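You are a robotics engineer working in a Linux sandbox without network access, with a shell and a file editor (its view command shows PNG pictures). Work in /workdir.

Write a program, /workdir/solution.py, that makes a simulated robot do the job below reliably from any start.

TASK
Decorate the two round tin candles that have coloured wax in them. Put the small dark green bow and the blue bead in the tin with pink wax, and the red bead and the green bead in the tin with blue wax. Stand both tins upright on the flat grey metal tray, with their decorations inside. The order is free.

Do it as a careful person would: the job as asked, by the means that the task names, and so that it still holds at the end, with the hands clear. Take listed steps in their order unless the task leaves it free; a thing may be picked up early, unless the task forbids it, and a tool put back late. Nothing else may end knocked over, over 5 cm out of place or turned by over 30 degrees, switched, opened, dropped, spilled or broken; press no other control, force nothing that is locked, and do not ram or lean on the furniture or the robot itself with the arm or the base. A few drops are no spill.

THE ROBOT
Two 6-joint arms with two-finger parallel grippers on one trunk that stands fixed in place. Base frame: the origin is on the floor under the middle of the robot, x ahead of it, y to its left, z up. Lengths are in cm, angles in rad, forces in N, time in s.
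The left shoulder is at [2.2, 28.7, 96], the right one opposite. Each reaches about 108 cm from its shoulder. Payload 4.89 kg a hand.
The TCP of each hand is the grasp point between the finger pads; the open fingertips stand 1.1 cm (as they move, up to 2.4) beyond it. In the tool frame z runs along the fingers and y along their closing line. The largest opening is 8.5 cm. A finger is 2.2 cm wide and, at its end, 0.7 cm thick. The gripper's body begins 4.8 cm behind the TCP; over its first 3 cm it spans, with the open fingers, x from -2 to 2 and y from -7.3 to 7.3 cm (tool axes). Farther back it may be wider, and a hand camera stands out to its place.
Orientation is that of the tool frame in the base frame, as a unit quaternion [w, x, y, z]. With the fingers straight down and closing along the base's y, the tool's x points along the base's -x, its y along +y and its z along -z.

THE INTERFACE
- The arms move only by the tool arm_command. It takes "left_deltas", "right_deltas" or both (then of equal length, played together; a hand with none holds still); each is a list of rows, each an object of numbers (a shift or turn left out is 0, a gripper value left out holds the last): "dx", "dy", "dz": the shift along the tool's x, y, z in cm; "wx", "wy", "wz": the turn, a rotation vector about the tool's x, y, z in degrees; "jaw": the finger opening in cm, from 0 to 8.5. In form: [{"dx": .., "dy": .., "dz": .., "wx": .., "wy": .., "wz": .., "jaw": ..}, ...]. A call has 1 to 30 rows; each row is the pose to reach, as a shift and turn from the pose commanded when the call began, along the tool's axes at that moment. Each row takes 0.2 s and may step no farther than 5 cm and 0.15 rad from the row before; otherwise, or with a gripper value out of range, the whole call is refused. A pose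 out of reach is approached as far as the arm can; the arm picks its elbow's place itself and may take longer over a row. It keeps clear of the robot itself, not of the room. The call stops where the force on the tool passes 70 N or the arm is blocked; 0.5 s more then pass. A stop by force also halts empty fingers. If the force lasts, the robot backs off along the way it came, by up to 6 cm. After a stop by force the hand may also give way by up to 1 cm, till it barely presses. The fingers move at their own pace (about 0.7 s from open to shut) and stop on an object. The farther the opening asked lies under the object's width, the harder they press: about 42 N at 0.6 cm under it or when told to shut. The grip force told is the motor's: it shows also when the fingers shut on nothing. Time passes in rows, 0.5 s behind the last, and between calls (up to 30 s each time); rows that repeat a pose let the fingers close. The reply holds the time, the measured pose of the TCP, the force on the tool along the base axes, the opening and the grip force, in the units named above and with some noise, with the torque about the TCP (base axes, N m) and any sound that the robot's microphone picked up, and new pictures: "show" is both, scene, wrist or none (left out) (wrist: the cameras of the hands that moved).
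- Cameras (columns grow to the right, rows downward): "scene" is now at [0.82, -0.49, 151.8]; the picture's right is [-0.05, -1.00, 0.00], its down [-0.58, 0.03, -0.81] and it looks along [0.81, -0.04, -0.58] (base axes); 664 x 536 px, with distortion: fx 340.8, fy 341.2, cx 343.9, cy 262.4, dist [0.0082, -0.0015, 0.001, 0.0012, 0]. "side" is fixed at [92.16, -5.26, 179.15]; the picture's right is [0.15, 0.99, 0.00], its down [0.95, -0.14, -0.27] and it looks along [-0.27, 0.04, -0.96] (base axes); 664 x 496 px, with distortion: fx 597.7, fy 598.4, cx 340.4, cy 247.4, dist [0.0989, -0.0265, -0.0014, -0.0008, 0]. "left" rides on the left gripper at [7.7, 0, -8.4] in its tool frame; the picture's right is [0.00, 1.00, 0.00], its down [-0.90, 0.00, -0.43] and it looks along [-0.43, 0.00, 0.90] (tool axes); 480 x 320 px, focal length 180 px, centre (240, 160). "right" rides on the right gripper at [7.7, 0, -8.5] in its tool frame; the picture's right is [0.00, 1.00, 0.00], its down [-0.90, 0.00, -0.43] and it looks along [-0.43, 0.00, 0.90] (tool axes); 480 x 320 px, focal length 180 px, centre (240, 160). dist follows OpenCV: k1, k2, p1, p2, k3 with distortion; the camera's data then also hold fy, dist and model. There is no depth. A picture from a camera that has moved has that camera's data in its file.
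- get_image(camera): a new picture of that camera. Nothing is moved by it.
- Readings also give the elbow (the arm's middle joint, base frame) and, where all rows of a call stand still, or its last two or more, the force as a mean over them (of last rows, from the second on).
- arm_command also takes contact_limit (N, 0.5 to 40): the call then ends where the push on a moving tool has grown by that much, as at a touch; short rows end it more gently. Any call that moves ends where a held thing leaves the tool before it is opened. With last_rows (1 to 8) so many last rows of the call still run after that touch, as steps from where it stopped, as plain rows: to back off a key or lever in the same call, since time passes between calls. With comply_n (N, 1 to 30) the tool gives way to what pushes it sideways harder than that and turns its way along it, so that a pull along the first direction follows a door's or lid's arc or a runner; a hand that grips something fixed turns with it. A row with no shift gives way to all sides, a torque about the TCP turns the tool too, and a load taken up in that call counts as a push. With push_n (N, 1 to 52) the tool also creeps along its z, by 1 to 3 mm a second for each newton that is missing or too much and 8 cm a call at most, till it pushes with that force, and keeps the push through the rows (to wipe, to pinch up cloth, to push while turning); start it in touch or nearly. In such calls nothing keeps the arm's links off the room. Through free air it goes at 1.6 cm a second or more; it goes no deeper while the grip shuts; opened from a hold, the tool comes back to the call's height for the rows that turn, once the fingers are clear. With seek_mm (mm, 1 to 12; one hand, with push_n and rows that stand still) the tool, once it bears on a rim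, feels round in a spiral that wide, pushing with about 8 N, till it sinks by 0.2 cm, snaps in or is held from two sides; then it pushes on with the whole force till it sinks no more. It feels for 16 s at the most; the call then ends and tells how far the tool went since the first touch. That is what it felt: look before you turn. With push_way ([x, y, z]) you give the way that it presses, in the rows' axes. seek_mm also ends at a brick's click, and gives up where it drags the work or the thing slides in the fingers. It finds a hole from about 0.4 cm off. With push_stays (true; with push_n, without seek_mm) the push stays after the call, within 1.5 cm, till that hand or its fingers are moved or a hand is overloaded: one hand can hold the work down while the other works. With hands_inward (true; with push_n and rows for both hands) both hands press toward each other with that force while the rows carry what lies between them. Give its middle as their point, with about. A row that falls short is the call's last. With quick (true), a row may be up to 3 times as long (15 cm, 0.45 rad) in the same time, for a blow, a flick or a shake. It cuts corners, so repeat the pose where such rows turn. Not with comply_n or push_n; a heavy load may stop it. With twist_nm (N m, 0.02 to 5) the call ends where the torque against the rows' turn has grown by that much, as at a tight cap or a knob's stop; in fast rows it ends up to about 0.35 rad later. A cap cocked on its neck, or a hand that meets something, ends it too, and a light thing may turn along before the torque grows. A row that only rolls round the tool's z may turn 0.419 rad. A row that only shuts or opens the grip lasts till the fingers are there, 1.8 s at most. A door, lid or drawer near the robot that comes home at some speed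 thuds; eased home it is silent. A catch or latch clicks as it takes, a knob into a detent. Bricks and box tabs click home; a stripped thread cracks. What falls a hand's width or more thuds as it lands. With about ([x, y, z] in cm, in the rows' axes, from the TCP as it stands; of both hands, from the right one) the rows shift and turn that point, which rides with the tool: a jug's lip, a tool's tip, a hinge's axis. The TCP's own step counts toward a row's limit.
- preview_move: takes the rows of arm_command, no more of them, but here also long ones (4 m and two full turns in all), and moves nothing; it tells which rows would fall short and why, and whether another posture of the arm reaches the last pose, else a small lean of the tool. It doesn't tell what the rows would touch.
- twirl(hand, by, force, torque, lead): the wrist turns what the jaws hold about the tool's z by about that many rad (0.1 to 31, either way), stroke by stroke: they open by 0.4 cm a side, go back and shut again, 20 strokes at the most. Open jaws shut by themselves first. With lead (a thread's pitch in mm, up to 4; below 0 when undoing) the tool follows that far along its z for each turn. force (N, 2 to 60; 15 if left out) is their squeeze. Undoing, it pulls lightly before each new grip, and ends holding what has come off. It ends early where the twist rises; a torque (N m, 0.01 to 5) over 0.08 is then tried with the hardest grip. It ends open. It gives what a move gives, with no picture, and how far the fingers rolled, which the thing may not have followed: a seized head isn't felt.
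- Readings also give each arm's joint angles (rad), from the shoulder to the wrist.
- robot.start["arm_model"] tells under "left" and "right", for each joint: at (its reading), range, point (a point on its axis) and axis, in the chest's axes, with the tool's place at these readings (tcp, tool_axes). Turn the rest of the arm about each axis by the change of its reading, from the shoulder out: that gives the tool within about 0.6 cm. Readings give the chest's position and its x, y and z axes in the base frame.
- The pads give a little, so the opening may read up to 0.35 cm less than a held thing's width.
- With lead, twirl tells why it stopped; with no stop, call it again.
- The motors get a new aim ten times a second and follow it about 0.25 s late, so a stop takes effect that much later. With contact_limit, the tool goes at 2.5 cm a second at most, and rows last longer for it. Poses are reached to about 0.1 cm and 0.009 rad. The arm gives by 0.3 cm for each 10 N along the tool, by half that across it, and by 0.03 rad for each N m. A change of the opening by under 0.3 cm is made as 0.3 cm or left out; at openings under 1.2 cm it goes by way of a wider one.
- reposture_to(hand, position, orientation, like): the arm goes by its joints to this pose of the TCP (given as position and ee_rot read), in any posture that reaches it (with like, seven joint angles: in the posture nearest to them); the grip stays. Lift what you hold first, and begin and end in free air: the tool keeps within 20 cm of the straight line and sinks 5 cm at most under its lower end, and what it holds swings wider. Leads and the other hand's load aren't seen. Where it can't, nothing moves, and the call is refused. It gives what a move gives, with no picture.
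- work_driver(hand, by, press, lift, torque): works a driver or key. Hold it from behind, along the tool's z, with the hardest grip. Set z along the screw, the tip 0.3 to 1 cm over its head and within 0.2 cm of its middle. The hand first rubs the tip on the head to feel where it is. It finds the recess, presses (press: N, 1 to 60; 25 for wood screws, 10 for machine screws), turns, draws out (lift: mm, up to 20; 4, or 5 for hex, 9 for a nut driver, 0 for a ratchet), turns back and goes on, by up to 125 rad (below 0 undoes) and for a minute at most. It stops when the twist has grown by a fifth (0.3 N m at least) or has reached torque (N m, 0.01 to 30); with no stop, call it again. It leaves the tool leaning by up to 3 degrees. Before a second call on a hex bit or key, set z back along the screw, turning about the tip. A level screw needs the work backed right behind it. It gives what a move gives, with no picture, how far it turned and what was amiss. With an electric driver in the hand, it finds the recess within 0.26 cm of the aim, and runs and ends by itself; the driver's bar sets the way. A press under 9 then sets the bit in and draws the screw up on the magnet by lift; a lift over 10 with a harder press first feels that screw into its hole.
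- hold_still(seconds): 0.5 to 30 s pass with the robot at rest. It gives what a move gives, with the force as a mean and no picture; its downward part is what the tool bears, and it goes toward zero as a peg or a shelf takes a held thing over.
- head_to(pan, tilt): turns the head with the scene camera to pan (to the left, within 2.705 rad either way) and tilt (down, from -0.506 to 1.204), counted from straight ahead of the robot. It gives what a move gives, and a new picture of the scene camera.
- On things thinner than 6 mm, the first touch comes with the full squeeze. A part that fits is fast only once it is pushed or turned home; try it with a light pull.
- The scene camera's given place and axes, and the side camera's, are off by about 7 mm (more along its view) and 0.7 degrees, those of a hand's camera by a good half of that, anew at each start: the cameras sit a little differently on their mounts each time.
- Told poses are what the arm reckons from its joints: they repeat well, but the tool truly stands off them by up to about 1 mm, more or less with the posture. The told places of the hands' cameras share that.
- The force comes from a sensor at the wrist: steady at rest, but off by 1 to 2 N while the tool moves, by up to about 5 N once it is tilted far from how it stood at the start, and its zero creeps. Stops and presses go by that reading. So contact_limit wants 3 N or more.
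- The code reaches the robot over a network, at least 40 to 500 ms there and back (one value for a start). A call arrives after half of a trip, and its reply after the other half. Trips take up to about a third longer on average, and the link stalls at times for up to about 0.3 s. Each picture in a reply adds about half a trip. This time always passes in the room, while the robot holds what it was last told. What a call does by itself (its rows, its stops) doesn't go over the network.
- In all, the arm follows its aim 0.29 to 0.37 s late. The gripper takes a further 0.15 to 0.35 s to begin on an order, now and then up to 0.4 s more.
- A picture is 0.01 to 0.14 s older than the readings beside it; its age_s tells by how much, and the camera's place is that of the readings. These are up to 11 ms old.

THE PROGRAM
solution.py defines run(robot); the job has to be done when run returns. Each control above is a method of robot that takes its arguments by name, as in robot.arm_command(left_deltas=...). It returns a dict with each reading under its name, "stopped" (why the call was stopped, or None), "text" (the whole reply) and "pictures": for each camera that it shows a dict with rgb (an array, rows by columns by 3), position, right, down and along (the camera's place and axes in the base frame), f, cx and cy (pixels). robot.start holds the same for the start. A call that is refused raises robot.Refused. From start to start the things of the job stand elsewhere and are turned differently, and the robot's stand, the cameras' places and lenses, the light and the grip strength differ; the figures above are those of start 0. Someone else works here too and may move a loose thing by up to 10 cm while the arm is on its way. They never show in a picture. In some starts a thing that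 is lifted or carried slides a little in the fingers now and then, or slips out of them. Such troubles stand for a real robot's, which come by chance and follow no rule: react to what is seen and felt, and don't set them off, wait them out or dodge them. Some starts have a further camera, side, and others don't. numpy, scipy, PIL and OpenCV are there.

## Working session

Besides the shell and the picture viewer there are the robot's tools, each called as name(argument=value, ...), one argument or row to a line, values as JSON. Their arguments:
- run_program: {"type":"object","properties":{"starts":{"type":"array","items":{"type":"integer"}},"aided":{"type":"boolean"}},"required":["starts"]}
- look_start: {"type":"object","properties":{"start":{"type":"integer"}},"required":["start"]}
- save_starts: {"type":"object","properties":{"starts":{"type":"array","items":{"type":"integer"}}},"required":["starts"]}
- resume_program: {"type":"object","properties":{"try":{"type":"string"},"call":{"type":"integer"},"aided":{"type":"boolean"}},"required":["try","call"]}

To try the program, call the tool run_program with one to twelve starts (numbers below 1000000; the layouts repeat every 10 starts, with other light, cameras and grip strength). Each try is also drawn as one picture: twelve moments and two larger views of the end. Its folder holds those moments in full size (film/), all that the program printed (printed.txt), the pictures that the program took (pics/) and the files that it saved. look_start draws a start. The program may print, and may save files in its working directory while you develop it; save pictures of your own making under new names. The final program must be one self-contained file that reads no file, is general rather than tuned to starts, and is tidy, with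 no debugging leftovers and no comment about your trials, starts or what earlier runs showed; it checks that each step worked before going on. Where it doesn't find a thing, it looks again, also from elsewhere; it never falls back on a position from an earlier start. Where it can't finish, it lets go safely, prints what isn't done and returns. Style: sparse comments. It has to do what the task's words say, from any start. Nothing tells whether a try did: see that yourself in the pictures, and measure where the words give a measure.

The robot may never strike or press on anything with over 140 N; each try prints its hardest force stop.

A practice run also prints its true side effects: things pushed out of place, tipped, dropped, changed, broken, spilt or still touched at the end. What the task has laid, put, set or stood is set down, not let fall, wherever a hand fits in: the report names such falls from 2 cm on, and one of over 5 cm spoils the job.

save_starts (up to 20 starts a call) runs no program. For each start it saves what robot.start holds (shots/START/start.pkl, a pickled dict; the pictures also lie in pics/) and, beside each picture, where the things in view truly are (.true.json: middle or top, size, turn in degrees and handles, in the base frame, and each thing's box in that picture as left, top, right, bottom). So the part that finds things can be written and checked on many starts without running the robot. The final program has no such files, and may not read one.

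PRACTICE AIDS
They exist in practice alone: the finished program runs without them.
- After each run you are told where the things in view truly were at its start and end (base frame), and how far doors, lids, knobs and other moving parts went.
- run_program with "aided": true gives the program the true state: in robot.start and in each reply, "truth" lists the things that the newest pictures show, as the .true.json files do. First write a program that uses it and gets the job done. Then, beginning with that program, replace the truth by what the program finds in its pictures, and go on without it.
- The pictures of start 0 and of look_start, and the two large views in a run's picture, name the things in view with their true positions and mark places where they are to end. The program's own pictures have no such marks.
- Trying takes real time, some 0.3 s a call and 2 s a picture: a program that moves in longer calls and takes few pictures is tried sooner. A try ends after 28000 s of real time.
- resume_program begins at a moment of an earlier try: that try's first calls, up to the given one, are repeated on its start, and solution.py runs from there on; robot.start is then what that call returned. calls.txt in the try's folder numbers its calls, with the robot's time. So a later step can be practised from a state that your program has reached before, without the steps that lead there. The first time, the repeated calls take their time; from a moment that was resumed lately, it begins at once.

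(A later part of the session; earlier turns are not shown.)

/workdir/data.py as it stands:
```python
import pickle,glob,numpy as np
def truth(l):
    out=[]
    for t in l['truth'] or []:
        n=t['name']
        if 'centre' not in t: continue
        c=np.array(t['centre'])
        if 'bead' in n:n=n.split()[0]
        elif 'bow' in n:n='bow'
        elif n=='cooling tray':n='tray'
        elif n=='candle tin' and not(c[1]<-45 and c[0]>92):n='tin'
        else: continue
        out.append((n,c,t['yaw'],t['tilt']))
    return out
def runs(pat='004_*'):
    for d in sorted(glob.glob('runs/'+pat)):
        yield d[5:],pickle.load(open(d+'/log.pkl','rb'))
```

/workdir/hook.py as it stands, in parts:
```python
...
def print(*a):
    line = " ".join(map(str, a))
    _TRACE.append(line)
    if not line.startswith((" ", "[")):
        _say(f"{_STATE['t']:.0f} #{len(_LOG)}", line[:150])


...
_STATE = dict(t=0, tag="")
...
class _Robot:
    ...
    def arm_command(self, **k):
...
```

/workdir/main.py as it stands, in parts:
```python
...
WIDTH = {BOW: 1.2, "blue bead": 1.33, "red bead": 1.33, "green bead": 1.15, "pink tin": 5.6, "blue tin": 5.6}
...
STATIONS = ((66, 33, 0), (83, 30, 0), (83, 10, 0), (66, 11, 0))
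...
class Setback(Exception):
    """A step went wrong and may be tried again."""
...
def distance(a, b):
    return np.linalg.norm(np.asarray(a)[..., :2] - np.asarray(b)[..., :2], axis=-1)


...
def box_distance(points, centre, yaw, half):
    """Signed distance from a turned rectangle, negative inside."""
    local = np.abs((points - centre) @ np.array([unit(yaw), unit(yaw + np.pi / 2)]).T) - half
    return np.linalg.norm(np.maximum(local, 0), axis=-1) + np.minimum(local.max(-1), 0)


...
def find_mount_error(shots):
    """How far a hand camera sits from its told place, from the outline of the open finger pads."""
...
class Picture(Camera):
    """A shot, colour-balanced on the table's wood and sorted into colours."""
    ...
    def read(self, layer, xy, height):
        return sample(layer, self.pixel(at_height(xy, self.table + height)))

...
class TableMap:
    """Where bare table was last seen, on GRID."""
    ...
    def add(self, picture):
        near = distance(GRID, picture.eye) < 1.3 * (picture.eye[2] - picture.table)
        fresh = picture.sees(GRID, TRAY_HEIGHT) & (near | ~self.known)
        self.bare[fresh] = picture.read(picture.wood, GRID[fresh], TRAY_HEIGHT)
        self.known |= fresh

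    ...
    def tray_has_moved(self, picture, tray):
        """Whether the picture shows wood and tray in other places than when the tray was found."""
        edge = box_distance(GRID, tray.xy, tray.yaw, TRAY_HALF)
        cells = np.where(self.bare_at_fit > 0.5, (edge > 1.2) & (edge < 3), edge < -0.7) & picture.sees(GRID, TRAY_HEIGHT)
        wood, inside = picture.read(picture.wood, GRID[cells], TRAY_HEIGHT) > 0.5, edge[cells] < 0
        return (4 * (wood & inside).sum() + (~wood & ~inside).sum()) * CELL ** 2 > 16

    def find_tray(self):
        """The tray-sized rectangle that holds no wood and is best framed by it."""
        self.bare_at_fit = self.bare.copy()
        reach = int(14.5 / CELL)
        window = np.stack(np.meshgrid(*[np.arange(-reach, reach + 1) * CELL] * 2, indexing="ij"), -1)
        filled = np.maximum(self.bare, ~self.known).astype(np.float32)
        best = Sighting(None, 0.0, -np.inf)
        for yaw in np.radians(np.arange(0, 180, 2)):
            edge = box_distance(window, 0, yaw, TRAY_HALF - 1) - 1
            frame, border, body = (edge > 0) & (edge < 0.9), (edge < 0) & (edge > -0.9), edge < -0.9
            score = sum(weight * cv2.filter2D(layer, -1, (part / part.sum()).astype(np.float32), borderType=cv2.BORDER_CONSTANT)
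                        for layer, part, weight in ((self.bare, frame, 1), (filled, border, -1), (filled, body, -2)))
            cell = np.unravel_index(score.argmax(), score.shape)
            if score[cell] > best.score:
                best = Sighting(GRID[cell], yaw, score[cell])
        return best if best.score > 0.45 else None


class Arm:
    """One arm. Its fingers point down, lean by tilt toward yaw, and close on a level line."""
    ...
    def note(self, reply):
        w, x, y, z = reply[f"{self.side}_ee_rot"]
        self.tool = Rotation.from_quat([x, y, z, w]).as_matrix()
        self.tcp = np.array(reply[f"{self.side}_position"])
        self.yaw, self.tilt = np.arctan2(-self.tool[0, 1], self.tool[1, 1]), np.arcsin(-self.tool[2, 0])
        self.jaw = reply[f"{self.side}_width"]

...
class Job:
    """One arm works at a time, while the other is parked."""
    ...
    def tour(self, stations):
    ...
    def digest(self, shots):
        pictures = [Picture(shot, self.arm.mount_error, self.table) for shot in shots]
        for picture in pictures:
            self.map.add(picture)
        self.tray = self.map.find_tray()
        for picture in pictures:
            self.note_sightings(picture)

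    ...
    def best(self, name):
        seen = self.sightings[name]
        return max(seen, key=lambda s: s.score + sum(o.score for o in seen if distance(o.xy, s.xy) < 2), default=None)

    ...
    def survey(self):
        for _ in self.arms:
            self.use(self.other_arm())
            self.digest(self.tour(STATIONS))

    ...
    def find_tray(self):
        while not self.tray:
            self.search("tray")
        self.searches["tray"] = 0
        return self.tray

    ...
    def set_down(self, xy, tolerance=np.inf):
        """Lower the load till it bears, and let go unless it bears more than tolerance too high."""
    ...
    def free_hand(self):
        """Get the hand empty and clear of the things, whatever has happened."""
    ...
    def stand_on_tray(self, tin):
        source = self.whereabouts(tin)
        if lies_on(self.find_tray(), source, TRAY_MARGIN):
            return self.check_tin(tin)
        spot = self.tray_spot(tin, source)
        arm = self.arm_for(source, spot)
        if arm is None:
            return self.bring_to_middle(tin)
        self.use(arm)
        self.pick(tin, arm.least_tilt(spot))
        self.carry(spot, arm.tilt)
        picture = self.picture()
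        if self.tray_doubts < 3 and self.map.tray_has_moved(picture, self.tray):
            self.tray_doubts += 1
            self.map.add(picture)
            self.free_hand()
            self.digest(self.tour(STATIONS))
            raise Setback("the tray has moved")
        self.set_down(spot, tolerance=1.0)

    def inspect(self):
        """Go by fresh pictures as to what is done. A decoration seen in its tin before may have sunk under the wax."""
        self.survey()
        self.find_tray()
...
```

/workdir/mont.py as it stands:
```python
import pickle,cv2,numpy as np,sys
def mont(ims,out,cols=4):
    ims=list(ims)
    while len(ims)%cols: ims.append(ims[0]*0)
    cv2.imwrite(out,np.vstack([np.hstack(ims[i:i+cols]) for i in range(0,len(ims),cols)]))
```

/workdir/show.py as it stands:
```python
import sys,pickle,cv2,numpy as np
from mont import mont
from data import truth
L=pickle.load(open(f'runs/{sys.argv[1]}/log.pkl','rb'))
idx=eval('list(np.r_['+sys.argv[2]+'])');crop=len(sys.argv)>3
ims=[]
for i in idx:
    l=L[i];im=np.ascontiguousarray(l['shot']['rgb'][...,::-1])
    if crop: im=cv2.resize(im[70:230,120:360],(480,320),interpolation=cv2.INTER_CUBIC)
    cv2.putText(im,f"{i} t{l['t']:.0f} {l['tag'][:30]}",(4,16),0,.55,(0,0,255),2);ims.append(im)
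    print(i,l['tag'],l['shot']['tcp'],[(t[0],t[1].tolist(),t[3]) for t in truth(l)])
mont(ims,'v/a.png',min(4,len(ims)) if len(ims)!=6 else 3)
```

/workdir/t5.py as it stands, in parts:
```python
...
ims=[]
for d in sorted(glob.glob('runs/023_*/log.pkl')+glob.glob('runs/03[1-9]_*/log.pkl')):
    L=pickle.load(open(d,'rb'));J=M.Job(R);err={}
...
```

View /workdir/v/a.png

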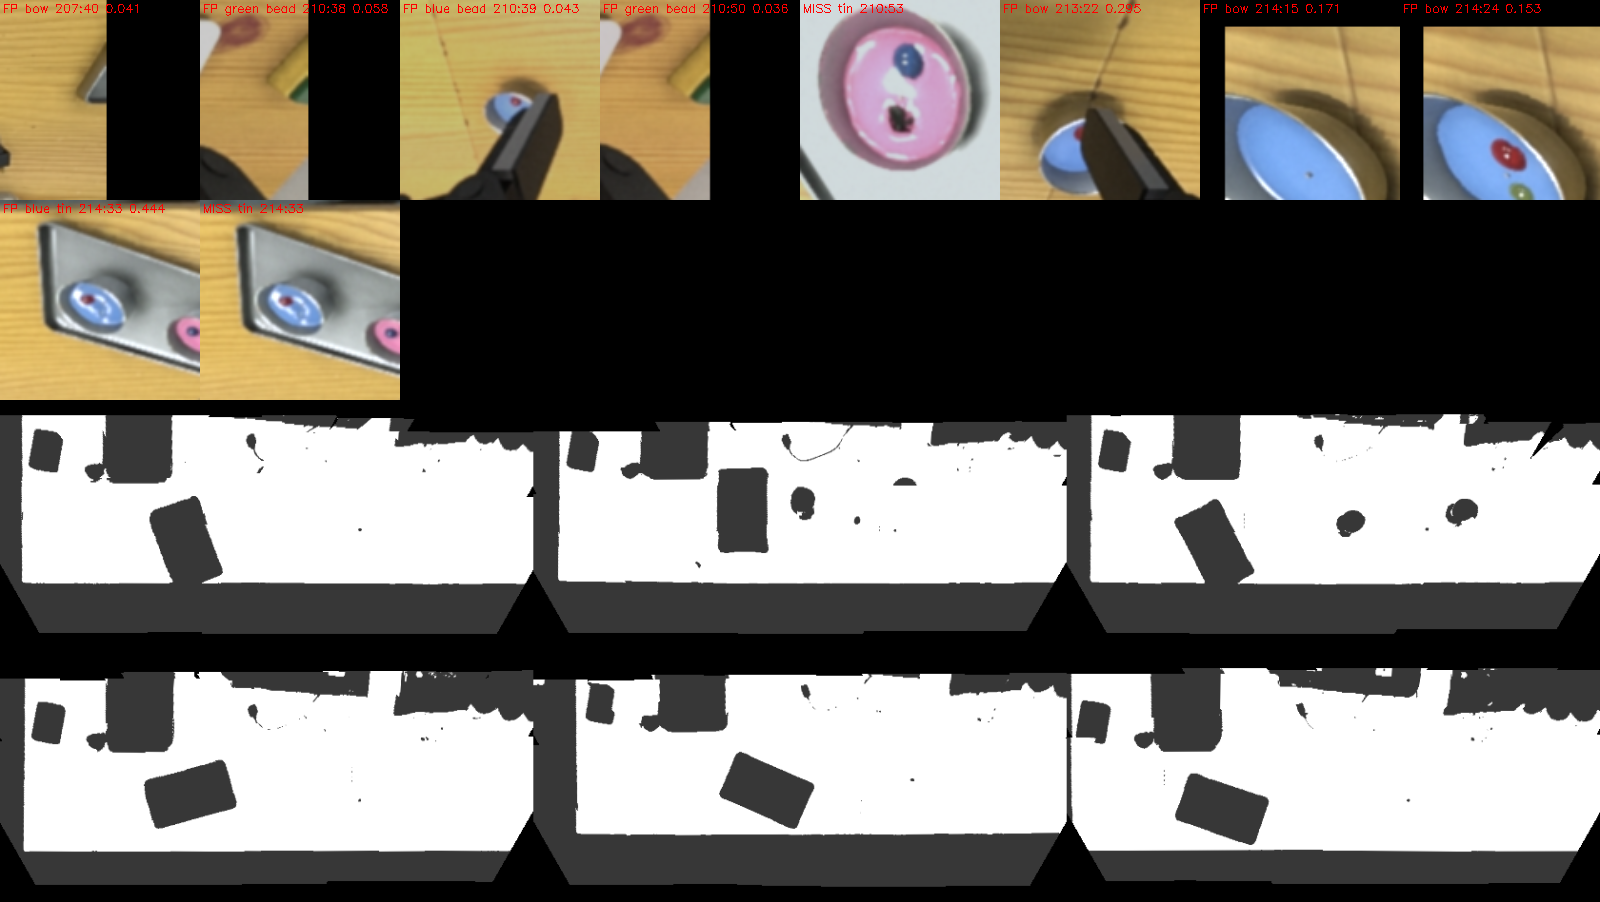

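```bash
cd /workdir; cat > t6.py <<'E'
import sys,pickle,glob,numpy as np,cv2,types
src=open('main.py').read().replace("best if best.score > 0.45 else None","best")
M=types.ModuleType('M');exec(src,M.__dict__)
from data import truth
from mont import mont
for d in sorted(glob.glob('runs/023_*/log.pkl')+glob.glob('runs/03[1-9]_*/log.pkl'))+['runs/030_start219/log.pkl']:
    L=pickle.load(open(d,'rb'));m=M.TableMap()
    err={h:M.find_mount_error([l['shot'] for l in L[:8] if l['hand']==h]) for h in('left','right')}
    out=[]
    for i,l in enumerate(L):
        m.add(M.Picture(l['shot'],err[l['hand']],75.05))
        if l['tag']=='survey' and (i+1==len(L) or L[i+1]['tag']!='survey' or L[i+1]['hand']!=l['hand']):
            t=m.find_tray();tt=[x for k in L[:i+1] for x in truth(k) if x[0]=='tray'][-1]
            out.append(f"{t.score:.2f}/{M.distance(t.xy,tt[1]):.1f}")
    m.bare[M.box_distance(M.GRID,t.xy,t.yaw,M.TRAY_HALF)<0]=1
    print(d[5:-8],*out,'second %.2f'%m.find_tray().score)
E
python3 t6.py
```

```text
023_start200 0.71/0.3 0.72/0.3 0.71/0.2 0.72/0.3 second 0.31
023_start201 0.86/0.1 0.84/0.1 0.88/0.1 0.85/0.1 second 0.20
023_start202 0.80/0.1 0.76/0.3 0.76/0.3 0.79/0.1 0.79/0.1 0.77/0.3 second 0.23
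023_start203 0.86/0.1 0.84/0.2 0.87/0.2 0.87/0.1 second 0.40
023_start204 0.85/0.1 0.85/0.2 0.87/0.1 0.83/0.2 second 0.33
023_start205 0.85/0.6 0.85/0.6 0.88/0.3 0.85/0.6 second 0.31
023_start206 0.75/0.3 0.68/0.2 0.75/0.3 0.68/0.2 0.72/0.2 0.74/0.3 second 0.31
023_start208 0.89/0.1 0.86/0.3 0.88/0.1 0.86/0.3 second 0.32
023_start209 0.83/0.4 0.83/0.1 0.85/0.1 0.84/0.2 second 0.19
031_start206 0.76/0.3 0.71/0.2 0.72/0.1 0.74/0.3 second 0.32
031_start207 0.94/0.2 0.91/0.2 0.93/0.2 0.94/0.2 second 0.32
031_start210 0.73/0.3 0.72/0.3 0.71/0.3 0.70/0.3 0.71/0.3 second 0.33
031_start213 0.86/0.3 0.86/0.1 0.88/0.1 0.86/0.3 second 0.30
031_start214 0.81/0.1 0.88/0.1 0.83/0.1 0.88/0.1 second 0.31
031_start219 0.85/0.2 0.79/0.2 0.84/0.1 0.85/0.2 second 0.29
030_start219 0.85/0.2 0.39/7.3 second 0.17
```

```bash
cd /workdir; python3 - <<'E'
s=open('main.py').read()
def rep(a,b,n=1):
    global s
    assert s.count(a)==n,(a,s.count(a))
    s=s.replace(a,b)
rep('''        if self.tray_doubts < 3 and self.map.tray_has_moved(picture, self.tray):
            self.tray_doubts += 1
            self.map.add(picture)
            self.free_hand()
            self.digest(self.tour(STATIONS))
            raise Setback("the tray has moved")
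        self.set_down(spot, tolerance=1.0)
''','''        try:
            if self.tray_doubts < 3 and self.map.tray_has_moved(picture, self.tray):
                raise Setback("the tray has moved")
            self.set_down(spot, tolerance=0.55)
        except Setback:
            self.tray_doubts += 1
            self.map.add(picture)
            self.free_hand()
            self.survey()
            raise
''')
open('main.py','w').write(s)
E
grep -h -A1 "set_down" runs/031_*/trace.txt | grep -v "^--" | cut -c1-70 | awk 'NR%2==0{print $2,$3,$4,$7}' | tr '\n' ';'
cat > inj.py <<'E'


_rng = np.random.default_rng()
_todo = set(WIDTH)
_command = Arm.command
_carry = Job.carry


def _slipping_carry(self, xy, tilt, target=None):
    name = self.arm.load
    if name in _todo and distance(xy, self.arm.tcp) > 11:
        _todo.discard(name)
        _STATE["slip"] = True
    return _carry(self, xy, tilt, target)


def _slipping_command(self, rows, **options):
    if _STATE.pop("slip", False):
        k = int(_rng.uniform(0.15, 0.8) * len(rows))
        rows = rows[:k] + [dict(r, jaw=self.jaw + 0.7) for r in rows[k:k + 5]]
        self.note(self.robot.arm_command(**{f"{self.side}_deltas": rows}))
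        print("inject", self.load, np.round(self.tcp[:2]))
        return _command(self, [{"jaw": float(self.asked_jaw)}] * 3)
    return _command(self, rows, **options)


Job.carry = _slipping_carry
Arm.command = _slipping_command
E
cat main.py hook.py inj.py > solution.py
```

```text
[69.65, 19.02, 77.95] 5.64;[75.9, 0.06, 77.46] 5.64;[78.76, 22.37, 77.82] 5.59;[71.53, 28.99, 77.49] 1.28;[77.98, 15.01, 77.72] 5.57;[74.71, 0.48, 77.44] 5.57;[87.55, 14.98, 77.67] 5.47;[72.03, -5.51, 77.4] 2.08;[68.9, 28.87, 77.97] 5.59;[78.94, 6.27, 77.52] 5.59;[79.26, -4.52, 77.48] 5.64;[77.59, 33.09, 77.75] 5.64;[72.8, 24.32, 78.02] 5.51;[75.6, 15.11, 77.85] 5.59;[77.12, 12.82, 78.02] 5.55;[73.35, 4.06, 77.89] 5.52;[75.94, -5.02, 77.55] 5.58;[71.46, 33.36, 77.87] 5.64;[68.55, 24.15, 77.89] 5.61;
```

run_program(
  starts=[217,218,221,222],
  aided=true,
)

```text
start 217: the program ran to its end; ended at 918 s after 477 calls; force stops 0; side effects: none; picture: runs/032_start217/film.png
truly, at the start (base frame, cm): green resin bow middle [68.8, 27.2, 75.2], turned 35.0 degrees; candle tin middle [84.2, -1.5, 76.3], turned -25.0 degrees; blue glass bead middle [80.6, -15.3, 75.7], turned -108.0 degrees; cooling tray middle [83.0, 15.0, 75.6], turned -90.0 degrees; red glass bead middle [75.7, -19.9, 75.7], turned -16.0 degrees; candle tin middle [87.5, -26.7, 76.3], turned 14.0 degrees; green glass bead middle [78.2, -28.1, 75.6], turned 56.0 degrees; cream glass bead middle [78.0, -25.0, 75.5], turned -90.0 degrees
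truly, at the end (base frame, cm): green resin bow middle [96.2, 15.6, 76.0], turned 38.0 degrees; candle tin middle [95.4, 16.6, 76.7], turned -8.0 degrees; blue glass bead middle [94.6, 15.3, 76.5], turned -73.0 degrees; cooling tray middle [90.8, 16.5, 75.6], turned -90.0 degrees; red glass bead middle [84.8, 15.6, 76.5], turned 41.0 degrees; candle tin middle [85.7, 16.5, 76.7], turned 41.0 degrees; green glass bead middle [87.0, 16.9, 76.4], turned -135.0 degrees
truly, parts that move: kitchen scale tare button slides from 0 (shut) to 2 (open) mm: -0 at the start, -0 to -0 on the way, -0 at the end; green socket button slides from 0 (shut) to 3 (open) mm: -0 at the start, -0 to -0 on the way, -0 at the end; yellow socket button slides from 0 (shut) to 3 (open) mm: -0 at the start, -0 to -0 on the way, -0 at the end; orange socket button slides from 0 (shut) to 3 (open) mm: -0 at the start, -0 to -0 on the way, -0 at the end; red socket button slides from 0 (shut) to 3 (open) mm: -0 at the start, -0 to -0 on the way, -0 at the end; hot plate dial turns from 0 (shut) to 243 (open) degrees: 0 at the start, 0 to 0 on the way, 0 at the end; blue socket button slides from 0 (shut) to 3 (open) mm: -0 at the start, -0 to -0 on the way, -0 at the end
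88 #10 inject bow [68. 14.]
90 #10 Trying again: the bow slipped out of the fingers
99 #12 Trying again: the bow has moved
131 #19 Trying again: the bow has moved
162 #26 Trying again: the bow has moved
194 #33 Trying again: the bow has moved
225 #40 Trying again: the bow has moved
327 #51 inject blue bead [84. -7.]
329 #51 Trying again: the blue bead slipped out of the fingers
337 #53 Trying again: the blue bead is not where it was expected
442 #61 inject red bead [ 84. -23.]
444 #61 Trying again: the red bead slipped out of the fingers
452 #63 Trying again: the red bead is not where it was expected
518 #69 inject green bead [ 83. -27.]
520 #69 Trying again: the green bead slipped out of the fingers
590 #75 inject pink tin [91. 11.]
592 #75 Trying again: the pink tin slipped out of the fingers
667 #86 Trying again: the pink tin did not come to rest where it should
740 #93 inject blue tin [ 81. -14.]
742 #93 Trying again: the blue tin slipped out of the fingers
762 #95 Trying again: the blue tin is not where it was expected
918 #113 Done: both tins stand on the tray with their decorations inside.

start 218: the program ran to its end; ended at 3548 s after 1539 calls; force stops 0; side effects: none; picture: runs/032_start218/film.png
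truly, at the start (base frame, cm): green resin bow middle [73.5, -19.5, 75.2], turned 168.0 degrees; candle tin middle [69.3, -8.4, 76.3], turned 104.0 degrees; blue glass bead middle [79.2, -0.6, 75.7], turned -41.0 degrees; cooling tray middle [77.5, 14.4, 75.6], turned -50.0 degrees; red glass bead middle [87.0, -6.0, 75.7], turned 99.0 degrees; candle tin middle [86.6, -12.5, 76.3], turned -32.0 degrees; green glass bead middle [77.6, -21.6, 75.6], turned 50.0 degrees; cream glass bead middle [78.0, -30.0, 75.5], turned -90.0 degrees
truly, at the end (base frame, cm): green resin bow middle [73.5, -19.5, 75.2], turned 168.0 degrees; candle tin middle [81.9, 26.1, 76.7], turned 155.0 degrees; blue glass bead middle [79.2, -0.6, 75.7], turned -41.0 degrees; cooling tray middle [77.7, 23.5, 75.6], turned -49.0 degrees; red glass bead middle [87.0, -6.0, 75.7], turned 99.0 degrees; candle tin middle [86.6, -12.5, 76.3], turned -32.0 degrees; green glass bead middle [77.6, -21.6, 75.6], turned 50.0 degrees
truly, parts that move: kitchen scale tare button slides from 0 (shut) to 2 (open) mm: -0 at the start, -0 to -0 on the way, -0 at the end; green socket button slides from 0 (shut) to 3 (open) mm: -0 at the start, -0 to -0 on the way, -0 at the end; orange socket button slides from 0 (shut) to 3 (open) mm: -0 at the start, -0 to -0 on the way, -0 at the end; hot plate dial turns from 0 (shut) to 243 (open) degrees: 0 at the start, 0 to 0 on the way, 0 at the end; blue socket button slides from 0 (shut) to 3 (open) mm: -0 at the start, -0 to -0 on the way, -0 at the end; yellow socket button slides from 0 (shut) to 3 (open) mm: -0 at the start, -0 to -0 on the way, -0 at the end; red socket button slides from 0 (shut) to 3 (open) mm: -0 at the start, -0 to -0 on the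 way, -0 at the end
t get down beside the bow
2840 #367 Trying again: the fingers did not get down beside the bow
2862 #369 Trying again: the fingers did not get down beside the bow
2887 #371 Trying again: the fingers did not get down beside the bow
2911 #373 Trying again: the fingers did not get down beside the bow
2934 #375 Trying again: the fingers did not get down beside the bow
2956 #377 Trying again: the fingers did not get down beside the bow
2980 #379 Trying again: the fingers did not get down beside the bow
3004 #381 Trying again: the fingers did not get down beside the bow
3031 #383 Trying again: the fingers did not get down beside the blue bead
3055 #385 Trying again: the fingers did not get down beside the blue bead
3080 #387 Trying again: the fingers did not get down beside the blue bead
3103 #389 Trying again: the fingers did not get down beside the blue bead
3126 #391 Trying again: the fingers did not get down beside the blue bead
3151 #393 Trying again: the fingers did not get down beside the blue bead
3173 #395 Trying again: the fingers did not get down beside the blue bead
3198 #397 Trying again: the fingers did not get down beside the blue bead
3225 #399 Trying again: the fingers did not get down beside the blue bead
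3243 #401 Trying again: the blue bead has moved
3270 #403 Trying again: the fingers did not get down beside the blue bead
3294 #405 Trying again: the fingers did not get down beside the blue bead
3315 #407 Trying again: the fingers did not get down beside the blue bead
3338 #409 Trying again: the fingers did not get down beside the blue bead
3365 #411 Trying again: the fingers did not get down beside the blue bead
3390 #413 Trying again: the fingers did not get down beside the blue bead
3413 #415 Trying again: the red bead is not where it was expected
3413 #415 Going on: the red bead is nowhere to be seen
3423 #417 Trying again: the green bead is not where it was expected
3423 #417 Going on: the green bead is nowhere to be seen
3433 #419 Trying again: the blue tin is not where it was expected
3433 #419 Going on: the blue tin is nowhere to be seen
3540 #438 Checking the work: the blue tin is not where it was expected
3548 #438 Not done: the bow has not been seen in the pink tin.
3548 #438 Not done: the blue bead has not been seen in the pink tin.
3548 #438 Not done: the red bead has not been seen in the blue tin.
3548 #438 Not done: the green bead has not been seen in the blue tin.
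3548 #438 Not done: the blue tin has not been seen on the tray.

start 221: the program ran to its end; ended at 596 s after 314 calls; force stops 0; side effects: none; picture: runs/032_start221/film.png
truly, at the start (base frame, cm): green resin bow middle [89.9, 16.2, 75.2], turned 41.0 degrees; candle tin middle [77.6, -6.7, 76.3], turned 34.0 degrees; blue glass bead middle [69.7, -19.5, 75.7], turned -127.0 degrees; cooling tray middle [71.2, 32.9, 75.6], turned 168.0 degrees; red glass bead middle [63.1, 2.7, 75.7], turned 25.0 degrees; candle tin middle [83.9, -29.1, 76.3], turned -151.0 degrees; green glass bead middle [72.0, -13.6, 75.6], turned -42.0 degrees; kitchen scale tare button middle [88.9, 27.5, 76.9], slid to -0.0 (shut 0.0, open 0.2); cream glass bead middle [73.0, -25.0, 75.5], turned -90.0 degrees; kitchen scale middle [97.5, 33.0, 75.9], turned -90.0 degrees; sponge middle [92.0, 55.5, 76.6]
truly, at the end (base frame, cm): green resin bow middle [73.2, 37.1, 76.5], turned 6.0 degrees; candle tin middle [72.1, 37.0, 76.7], turned 70.0 degrees; blue glass bead middle [70.9, 36.9, 76.5], turned -126.0 degrees; cooling tray middle [71.2, 32.9, 75.6], turned 168.0 degrees; red glass bead middle [69.1, 27.2, 76.5], turned 52.0 degrees; candle tin middle [70.0, 27.6, 76.7], turned -120.0 degrees; green glass bead middle [71.0, 28.4, 76.4], turned 6.0 degrees
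truly, parts that move: kitchen scale tare button slides from 0 (shut) to 2 (open) mm: -0 at the start, -0 to -0 on the way, -0 at the end; orange socket button slides from 0 (shut) to 3 (open) mm: -0 at the start, -0 to -0 on the way, -0 at the end; red socket button slides from 0 (shut) to 3 (open) mm: -0 at the start, -0 to -0 on the way, -0 at the end; green socket button slides from 0 (shut) to 3 (open) mm: -0 at the start, -0 to -0 on the way, -0 at the end; hot plate dial turns from 0 (shut) to 243 (open) degrees: 0 at the start, 0 to 0 on the way, 0 at the end; blue socket button slides from 0 (shut) to 3 (open) mm: -0 at the start, -0 to -0 on the way, -0 at the end; yellow socket button slides from 0 (shut) to 3 (open) mm: -0 at the start, -0 to -0 on the way, -0 at the end; glue gun trigger turns from 0 (shut) to 20 (open) degrees: -0 at the start, -0 to -0 on the way, -0 at the end
88 #10 inject bow [86.  6.]
90 #10 Trying again: the bow slipped out of the fingers
98 #12 Trying again: the bow is not where it was expected
166 #18 inject blue bead [ 75. -13.]
168 #18 Trying again: the blue bead slipped out of the fingers
176 #20 Trying again: the blue bead is not where it was expected
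249 #26 inject red bead [65. -6.]
251 #26 Trying again: the red bead slipped out of the fingers
259 #28 Trying again: the red bead is not where it was expected
331 #34 inject green bead [ 81. -23.]
333 #34 Trying again: the green bead slipped out of the fingers
340 #36 Trying again: the green bead is not where it was expected
408 #42 inject pink tin [79.  3.]
410 #42 Trying again: the pink tin slipped out of the fingers
417 #44 Trying again: the pink tin is not where it was expected
487 #50 inject blue tin [ 73. -11.]
489 #50 Trying again: the blue tin slipped out of the fingers
508 #52 Trying again: the blue tin is not where it was expected
596 #66 Done: both tins stand on the tray with their decorations inside.

start 222: the program ran to its end; ended at 681 s after 353 calls; force stops 0; side effects: none; picture: runs/032_start222/film.png
truly, at the start (base frame, cm): green resin bow middle [87.8, 0.3, 75.2], turned 154.0 degrees; candle tin middle [79.2, 2.2, 76.3], turned 128.0 degrees; blue glass bead middle [64.0, 1.6, 75.7], turned 124.0 degrees; cooling tray middle [70.6, 22.0, 75.6], turned 125.0 degrees; red glass bead middle [63.7, -9.9, 75.7], turned 124.0 degrees; candle tin middle [94.6, -22.8, 76.3], turned -6.0 degrees; green glass bead middle [73.4, -7.4, 75.6], turned 80.0 degrees; cream glass bead middle [73.0, -25.0, 75.5], turned -90.0 degrees
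truly, at the end (base frame, cm): green resin bow middle [66.7, 19.4, 76.0], turned -176.0 degrees; candle tin middle [65.9, 18.7, 76.7], turned 169.0 degrees; blue glass bead middle [66.5, 17.4, 76.5], turned -162.0 degrees; cooling tray middle [70.0, 21.2, 75.6], turned 124.0 degrees; red glass bead middle [73.3, 22.4, 76.5], turned 104.0 degrees; candle tin middle [73.8, 23.6, 76.7], turned 42.0 degrees; green glass bead middle [74.3, 24.7, 76.4], turned -85.0 degrees
truly, parts that move: kitchen scale tare button slides from 0 (shut) to 2 (open) mm: -0 at the start, -0 to -0 on the way, -0 at the end; orange socket button slides from 0 (shut) to 3 (open) mm: -0 at the start, -0 to -0 on the way, -0 at the end; red socket button slides from 0 (shut) to 3 (open) mm: -0 at the start, -0 to -0 on the way, -0 at the end; green socket button slides from 0 (shut) to 3 (open) mm: -0 at the start, -0 to -0 on the way, -0 at the end; hot plate dial turns from 0 (shut) to 243 (open) degrees: 0 at the start, 0 to 0 on the way, 0 at the end; blue socket button slides from 0 (shut) to 3 (open) mm: -0 at the start, -0 to -0 on the way, -0 at the end; yellow socket button slides from 0 (shut) to 3 (open) mm: -0 at the start, -0 to -0 on the way, -0 at the end; glue gun trigger turns from 0 (shut) to 20 (open) degrees: -0 at the start, -0 to -0 on the way, -0 at the end
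126 #14 inject blue bead [75.  3.]
128 #14 Trying again: the blue bead slipped out of the fingers
135 #16 Trying again: the blue bead is not where it was expected
203 #22 inject red bead [ 87. -19.]
205 #22 Trying again: the red bead slipped out of the fingers
213 #24 Trying again: the red bead is not where it was expected
283 #30 inject green bead [ 86. -16.]
285 #30 Trying again: the green bead slipped out of the fingers
293 #32 Trying again: the green bead is not where it was expected
370 #38 inject pink tin [76. 18.]
372 #38 Trying again: the pink tin slipped out of the fingers
452 #49 Trying again: the pink tin did not come to rest where it should
529 #56 inject blue tin [ 87. -20.]
531 #56 Trying again: the blue tin slipped out of the fingers
538 #58 Trying again: the blue tin is not where it was expected
680 #76 Done: both tins stand on the tray with their decorations inside.
```

```bash
cd /workdir; head -32 runs/032_start218/trace.txt | cut -c1-170; grep -o "Trying again.*\|Going on.*" runs/032_start218/trace.txt | sort | uniq -c; grep -h "inject" runs/032_start218/trace.txt; python3 show.py 032_start218 0:4 | cut -c1-330
```

```text
[7 #0] left tour 
      24.8 [66.01, 11.03, 93.49] jaw 3.2 3.25 F [0.1, -0.1, -0.2]  
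      34.3 [71.01, 27.46, 78.48] jaw None 3.25 F [0.1, 0.1, 0.5] stopped in row 10 (left hand): the force on the tool changed by as muc 
[45 #4] right tour 
[57 #8] right decorate bow
[57 #8] right put_in bow
[57 #8] right pick bow
Trying again: the bow is not where it was expected
[71 #10] right decorate bow
[71 #10] right put_in bow
[71 #10] right search bow
[71 #10] right tour 
[85 #14] right search bow
[93 #14] left tour 
[114 #18] right pick bow
Trying again: the bow is not where it was expected
[126 #20] right decorate bow
[126 #20] right put_in bow
[126 #20] right search bow
[126 #20] right tour 
[150 #27] right search bow
[159 #27] left tour 
[190 #34] right pick bow
Trying again: the bow is not where it was expected
[202 #36] right decorate bow
[202 #36] right put_in bow
[202 #36] right search bow
[202 #36] right tour 
[216 #40] right search bow
[224 #40] left tour 
[243 #44] right pick bow
Trying again: the bow is not where it was expected
      3 Going on: the blue tin is nowhere to be seen
      1 Going on: the bow is nowhere to be seen
      3 Going on: the green bead is nowhere to be seen
      3 Going on: the red bead is nowhere to be seen
      2 Trying again: the blue bead has moved
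      1 Trying again: the blue bead is not where it was expected
      6 Trying again: the blue tin is not where it was expected
      4 Trying again: the bow is not where it was expected
     45 Trying again: the fingers did not get down beside the blue bead
     32 Trying again: the fingers did not get down beside the bow
      6 Trying again: the green bead is not where it was expected
      1 Trying again: the pink tin is not where it was expected
      1 Trying again: the pink tin slipped out of the fingers
      6 Trying again: the red bead is not where it was expected
      3 Trying again: the tray has moved
inject pink tin [80.  8.]
0 survey [65.98 33.02 93.42] [('bow', [73.5, -19.5, 75.2], 0), ('tin', [69.3, -8.4, 76.3], 0), ('blue', [79.2, -0.6, 75.7], 0), ('tray', [77.5, 14.4, 75.6], 0), ('red', [87.0, -6.0, 75.7], 0), ('tin', [86.6, -12.5, 76.3], 0), ('green', [77.6, -21.6, 75.6], 0)]
1 survey [82.96 29.99 93.49] [('bow', [73.5, -19.5, 75.2], 0), ('tin', [69.3, -8.4, 76.3], 0), ('blue', [79.2, -0.6, 75.7], 0), ('tray', [77.5, 14.4, 75.6], 0), ('red', [87.0, -6.0, 75.7], 0), ('tin', [86.6, -12.5, 76.3], 0), ('green', [77.6, -21.6, 75.6], 0)]
2 survey [83.02 10.01 93.5 ] [('bow', [73.5, -19.5, 75.2], 0), ('tin', [69.3, -8.4, 76.3], 0), ('blue', [79.2, -0.6, 75.7], 0), ('tray', [77.5, 14.4, 75.6], 0), ('red', [87.0, -6.0, 75.7], 0), ('tin', [86.6, -12.5, 76.3], 0), ('green', [77.6, -21.6, 75.6], 0)]
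3 survey [65.98 11.03 93.5 ] [('bow', [73.5, -19.5, 75.2], 0), ('tin', [69.3, -8.4, 76.3], 0), ('blue', [79.2, -0.6, 75.7], 0), ('tray', [77.5, 14.4, 75.6], 0), ('red', [87.0, -6.0, 75.7], 0), ('tin', [86.6, -12.5, 76.3], 0), ('green', [77.6, -21.6, 75.6], 0)]
```

```bash
cd /workdir; python3 - <<'E'
import pickle,numpy as np
from data import truth
for s in (217,218,222):
    L=pickle.load(open(f'runs/032_start{s}/log.pkl','rb'))
    last=None
    for i,l in enumerate(L):
        for t in truth(l):
            if t[0]=='tray':
                k=(t[1].tolist(),t[2])
                if k!=last: print(s,i,round(l['t']),l['tag'],k,t[3])
                last=k
E
grep -n "pink tin" -A2 runs/032_start217/trace.txt | sed -n '/stand_on_tray/,$p' | head -40 | cut -c1-150
```

```text
217 0 9 survey ([83.0, 15.0, 75.6], -90.0) 0
217 25 162 pick bow ([90.8, 16.5, 75.6], -90.0) 0
218 0 10 survey ([77.5, 14.4, 75.6], -50.0) 0
218 4 48 survey ([77.7, 23.5, 75.6], -49.0) 0
222 0 10 survey ([70.6, 22.0, 75.6], 125.0) 0
222 40 394 pick pink tin 0.0 ([70.0, 21.2, 75.6], 124.0) 0
138:[561 #73] right stand_on_tray pink tin
139:[567 #73] left pick pink tin 0.14
140-      578.0 [83.83, -1.44, 82.7] jaw 7.6 7.59 F [0.0, 0.1, 0.3]  
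141-      585.6 [84.03, -1.48, 77.53] jaw 4.6 5.59 F [-0.4, -0.2, 1.7]  
142:inject pink tin [91. 11.]
143-      592.4 [91.49, 10.56, 80.75] jaw 4.6 4.64 F [-0.5, -0.2, -0.1]  
144:Trying again: the pink tin slipped out of the fingers
145:[594 #75] left stand_on_tray pink tin
146:[594 #75] left pick pink tin 0.0
147-      599.1 [91.53, 10.57, 82.75] jaw 7.6 7.64 F [0.8, -0.1, -0.4]  
148-      607.4 [90.34, 8.28, 78.45] jaw 4.6 5.51 F [0.1, 0.6, 2.6]  
--
157:Trying again: the pink tin did not come to rest where it should
158:[667 #86] left stand_on_tray pink tin
159:[667 #86] left pick pink tin 0.14
160-      677.7 [83.02, 3.51, 82.68] jaw 7.6 7.64 F [0.3, 0.1, 0.5]  
161-      686.0 [83.1, 3.38, 77.62] jaw 4.6 5.51 F [-0.1, 0.1, 2.2]  
--
165:[705 #89] left stand_on_tray pink tin
166:[705 #89] left check_tin pink tin
167-[710 #91] left stand_on_tray blue tin
168-[710 #91] left bring_to_middle blue tin
--
200:[894 #110] left check_tin pink tin
201-[906 #112] left take_back_if_outside bow
202-[906 #112] left check_tin blue tin
```

```bash
cd /workdir; sed -n 8,60p runs/032_start217/trace.txt | cut -c1-110 | grep -v "decorate\|put_in"; python3 show.py 032_start217 10,11,17,18,24,25,39,45 c | cut -c1-110
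```

```text
      70.4 [68.63, 27.18, 82.71] jaw 3.4000000000000004 3.43 F [0.1, 0.0, 0.3]  
      79.6 [68.79, 27.19, 77.31] jaw None 3.43 F [0.1, 0.1, 1.0] stopped in row 12 (left hand): the force on t
      83.7 [68.78, 27.2, 77.48] jaw 0.0 1.24 F [0.5, -0.3, 1.1]  
[86 #10] left lower_into pink tin
inject bow [68. 14.]
      90.2 [67.68, 14.44, 81.13] jaw 0.0 0.0 F [-0.4, -0.6, 0.4]  
Trying again: the bow slipped out of the fingers
[92 #10] left pick bow
      97.8 [67.67, 14.44, 82.7] jaw 3.4000000000000004 3.4 F [-0.1, -0.9, -0.2]  
Trying again: the bow has moved
[101 #12] left search bow
[101 #12] left tour 
[114 #16] left pick bow
      128.1 [71.75, 16.03, 82.73] jaw 3.4000000000000004 3.35 F [-0.6, -0.8, 0.3]  
Trying again: the bow has moved
[133 #19] left search bow
[133 #19] left tour 
[146 #23] left pick bow
      159.5 [71.75, 15.88, 82.7] jaw 3.4000000000000004 3.4 F [-0.2, -0.5, 0.2]  
Trying again: the bow has moved
[164 #26] left search bow
[164 #26] left tour 
[177 #30] left pick bow
      191.1 [71.83, 15.93, 82.71] jaw 3.4000000000000004 3.35 F [-0.4, -0.7, 0.1]  
Trying again: the bow has moved
[195 #33] left search bow
[195 #33] left tour 
[208 #37] left pick bow
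      222.5 [71.7, 15.92, 82.74] jaw 3.4000000000000004 3.35 F [0.1, 0.2, 0.3]  
Trying again: the bow has moved
[227 #40] left search bow
[227 #40] left tour 
[240 #44] left pick bow
      254.0 [71.76, 15.92, 82.62] jaw 3.4000000000000004 3.4 F [-0.1, 0.1, 0.6]  
      264.2 [68.36, 15.03, 77.34] jaw None 3.4 F [0.4, 0.1, 0.7] stopped in row 12 (left hand): the force on t
      268.4 [68.31, 15.06, 77.54] jaw 0.0 0.51 F [0.2, 0.1, -0.3]  
[270 #47] left lower_into pink tin
      287.1 [84.39, -1.65, 78.92] jaw 0.89 0.81 F [0.2, -0.1, 0.4]  
[289 #48] left check_tin pink tin
10 pick bow [67.67 14.44 82.7 ] [('bow', [68.2, 15.2, 75.6], 90), ('tin', [84.2, -1.5, 76.3], 0), ('blue', [80
11 pick bow [68.37 15.16 81.04] [('bow', [68.2, 15.2, 75.6], 90), ('tin', [84.2, -1.5, 76.3], 0), ('blue', [80
17 pick bow [71.76 16.05 82.71] [('bow', [68.2, 15.2, 75.6], 90), ('tin', [84.2, -1.5, 76.3], 0), ('blue', [80
18 pick bow [68.21 15.15 81.03] [('bow', [68.2, 15.2, 75.6], 90), ('tin', [84.2, -1.5, 76.3], 0), ('blue', [80
24 pick bow [71.76 15.89 82.68] [('bow', [68.2, 15.2, 75.6], 90), ('tin', [84.2, -1.5, 76.3], 0), ('blue', [80
25 pick bow [68.3  15.15 81.07] [('bow', [68.2, 15.2, 75.6], 90), ('tin', [84.2, -1.5, 76.3], 0), ('blue', [80
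39 pick bow [68.25 15.15 81.05] [('bow', [68.2, 15.2, 75.6], 90), ('tin', [84.2, -1.5, 76.3], 0), ('blue', [80
45 pick bow [71.76 15.93 82.6 ] [('bow', [68.2, 15.2, 75.6], 90), ('tin', [84.2, -1.5, 76.3], 0), ('blue', [80
```

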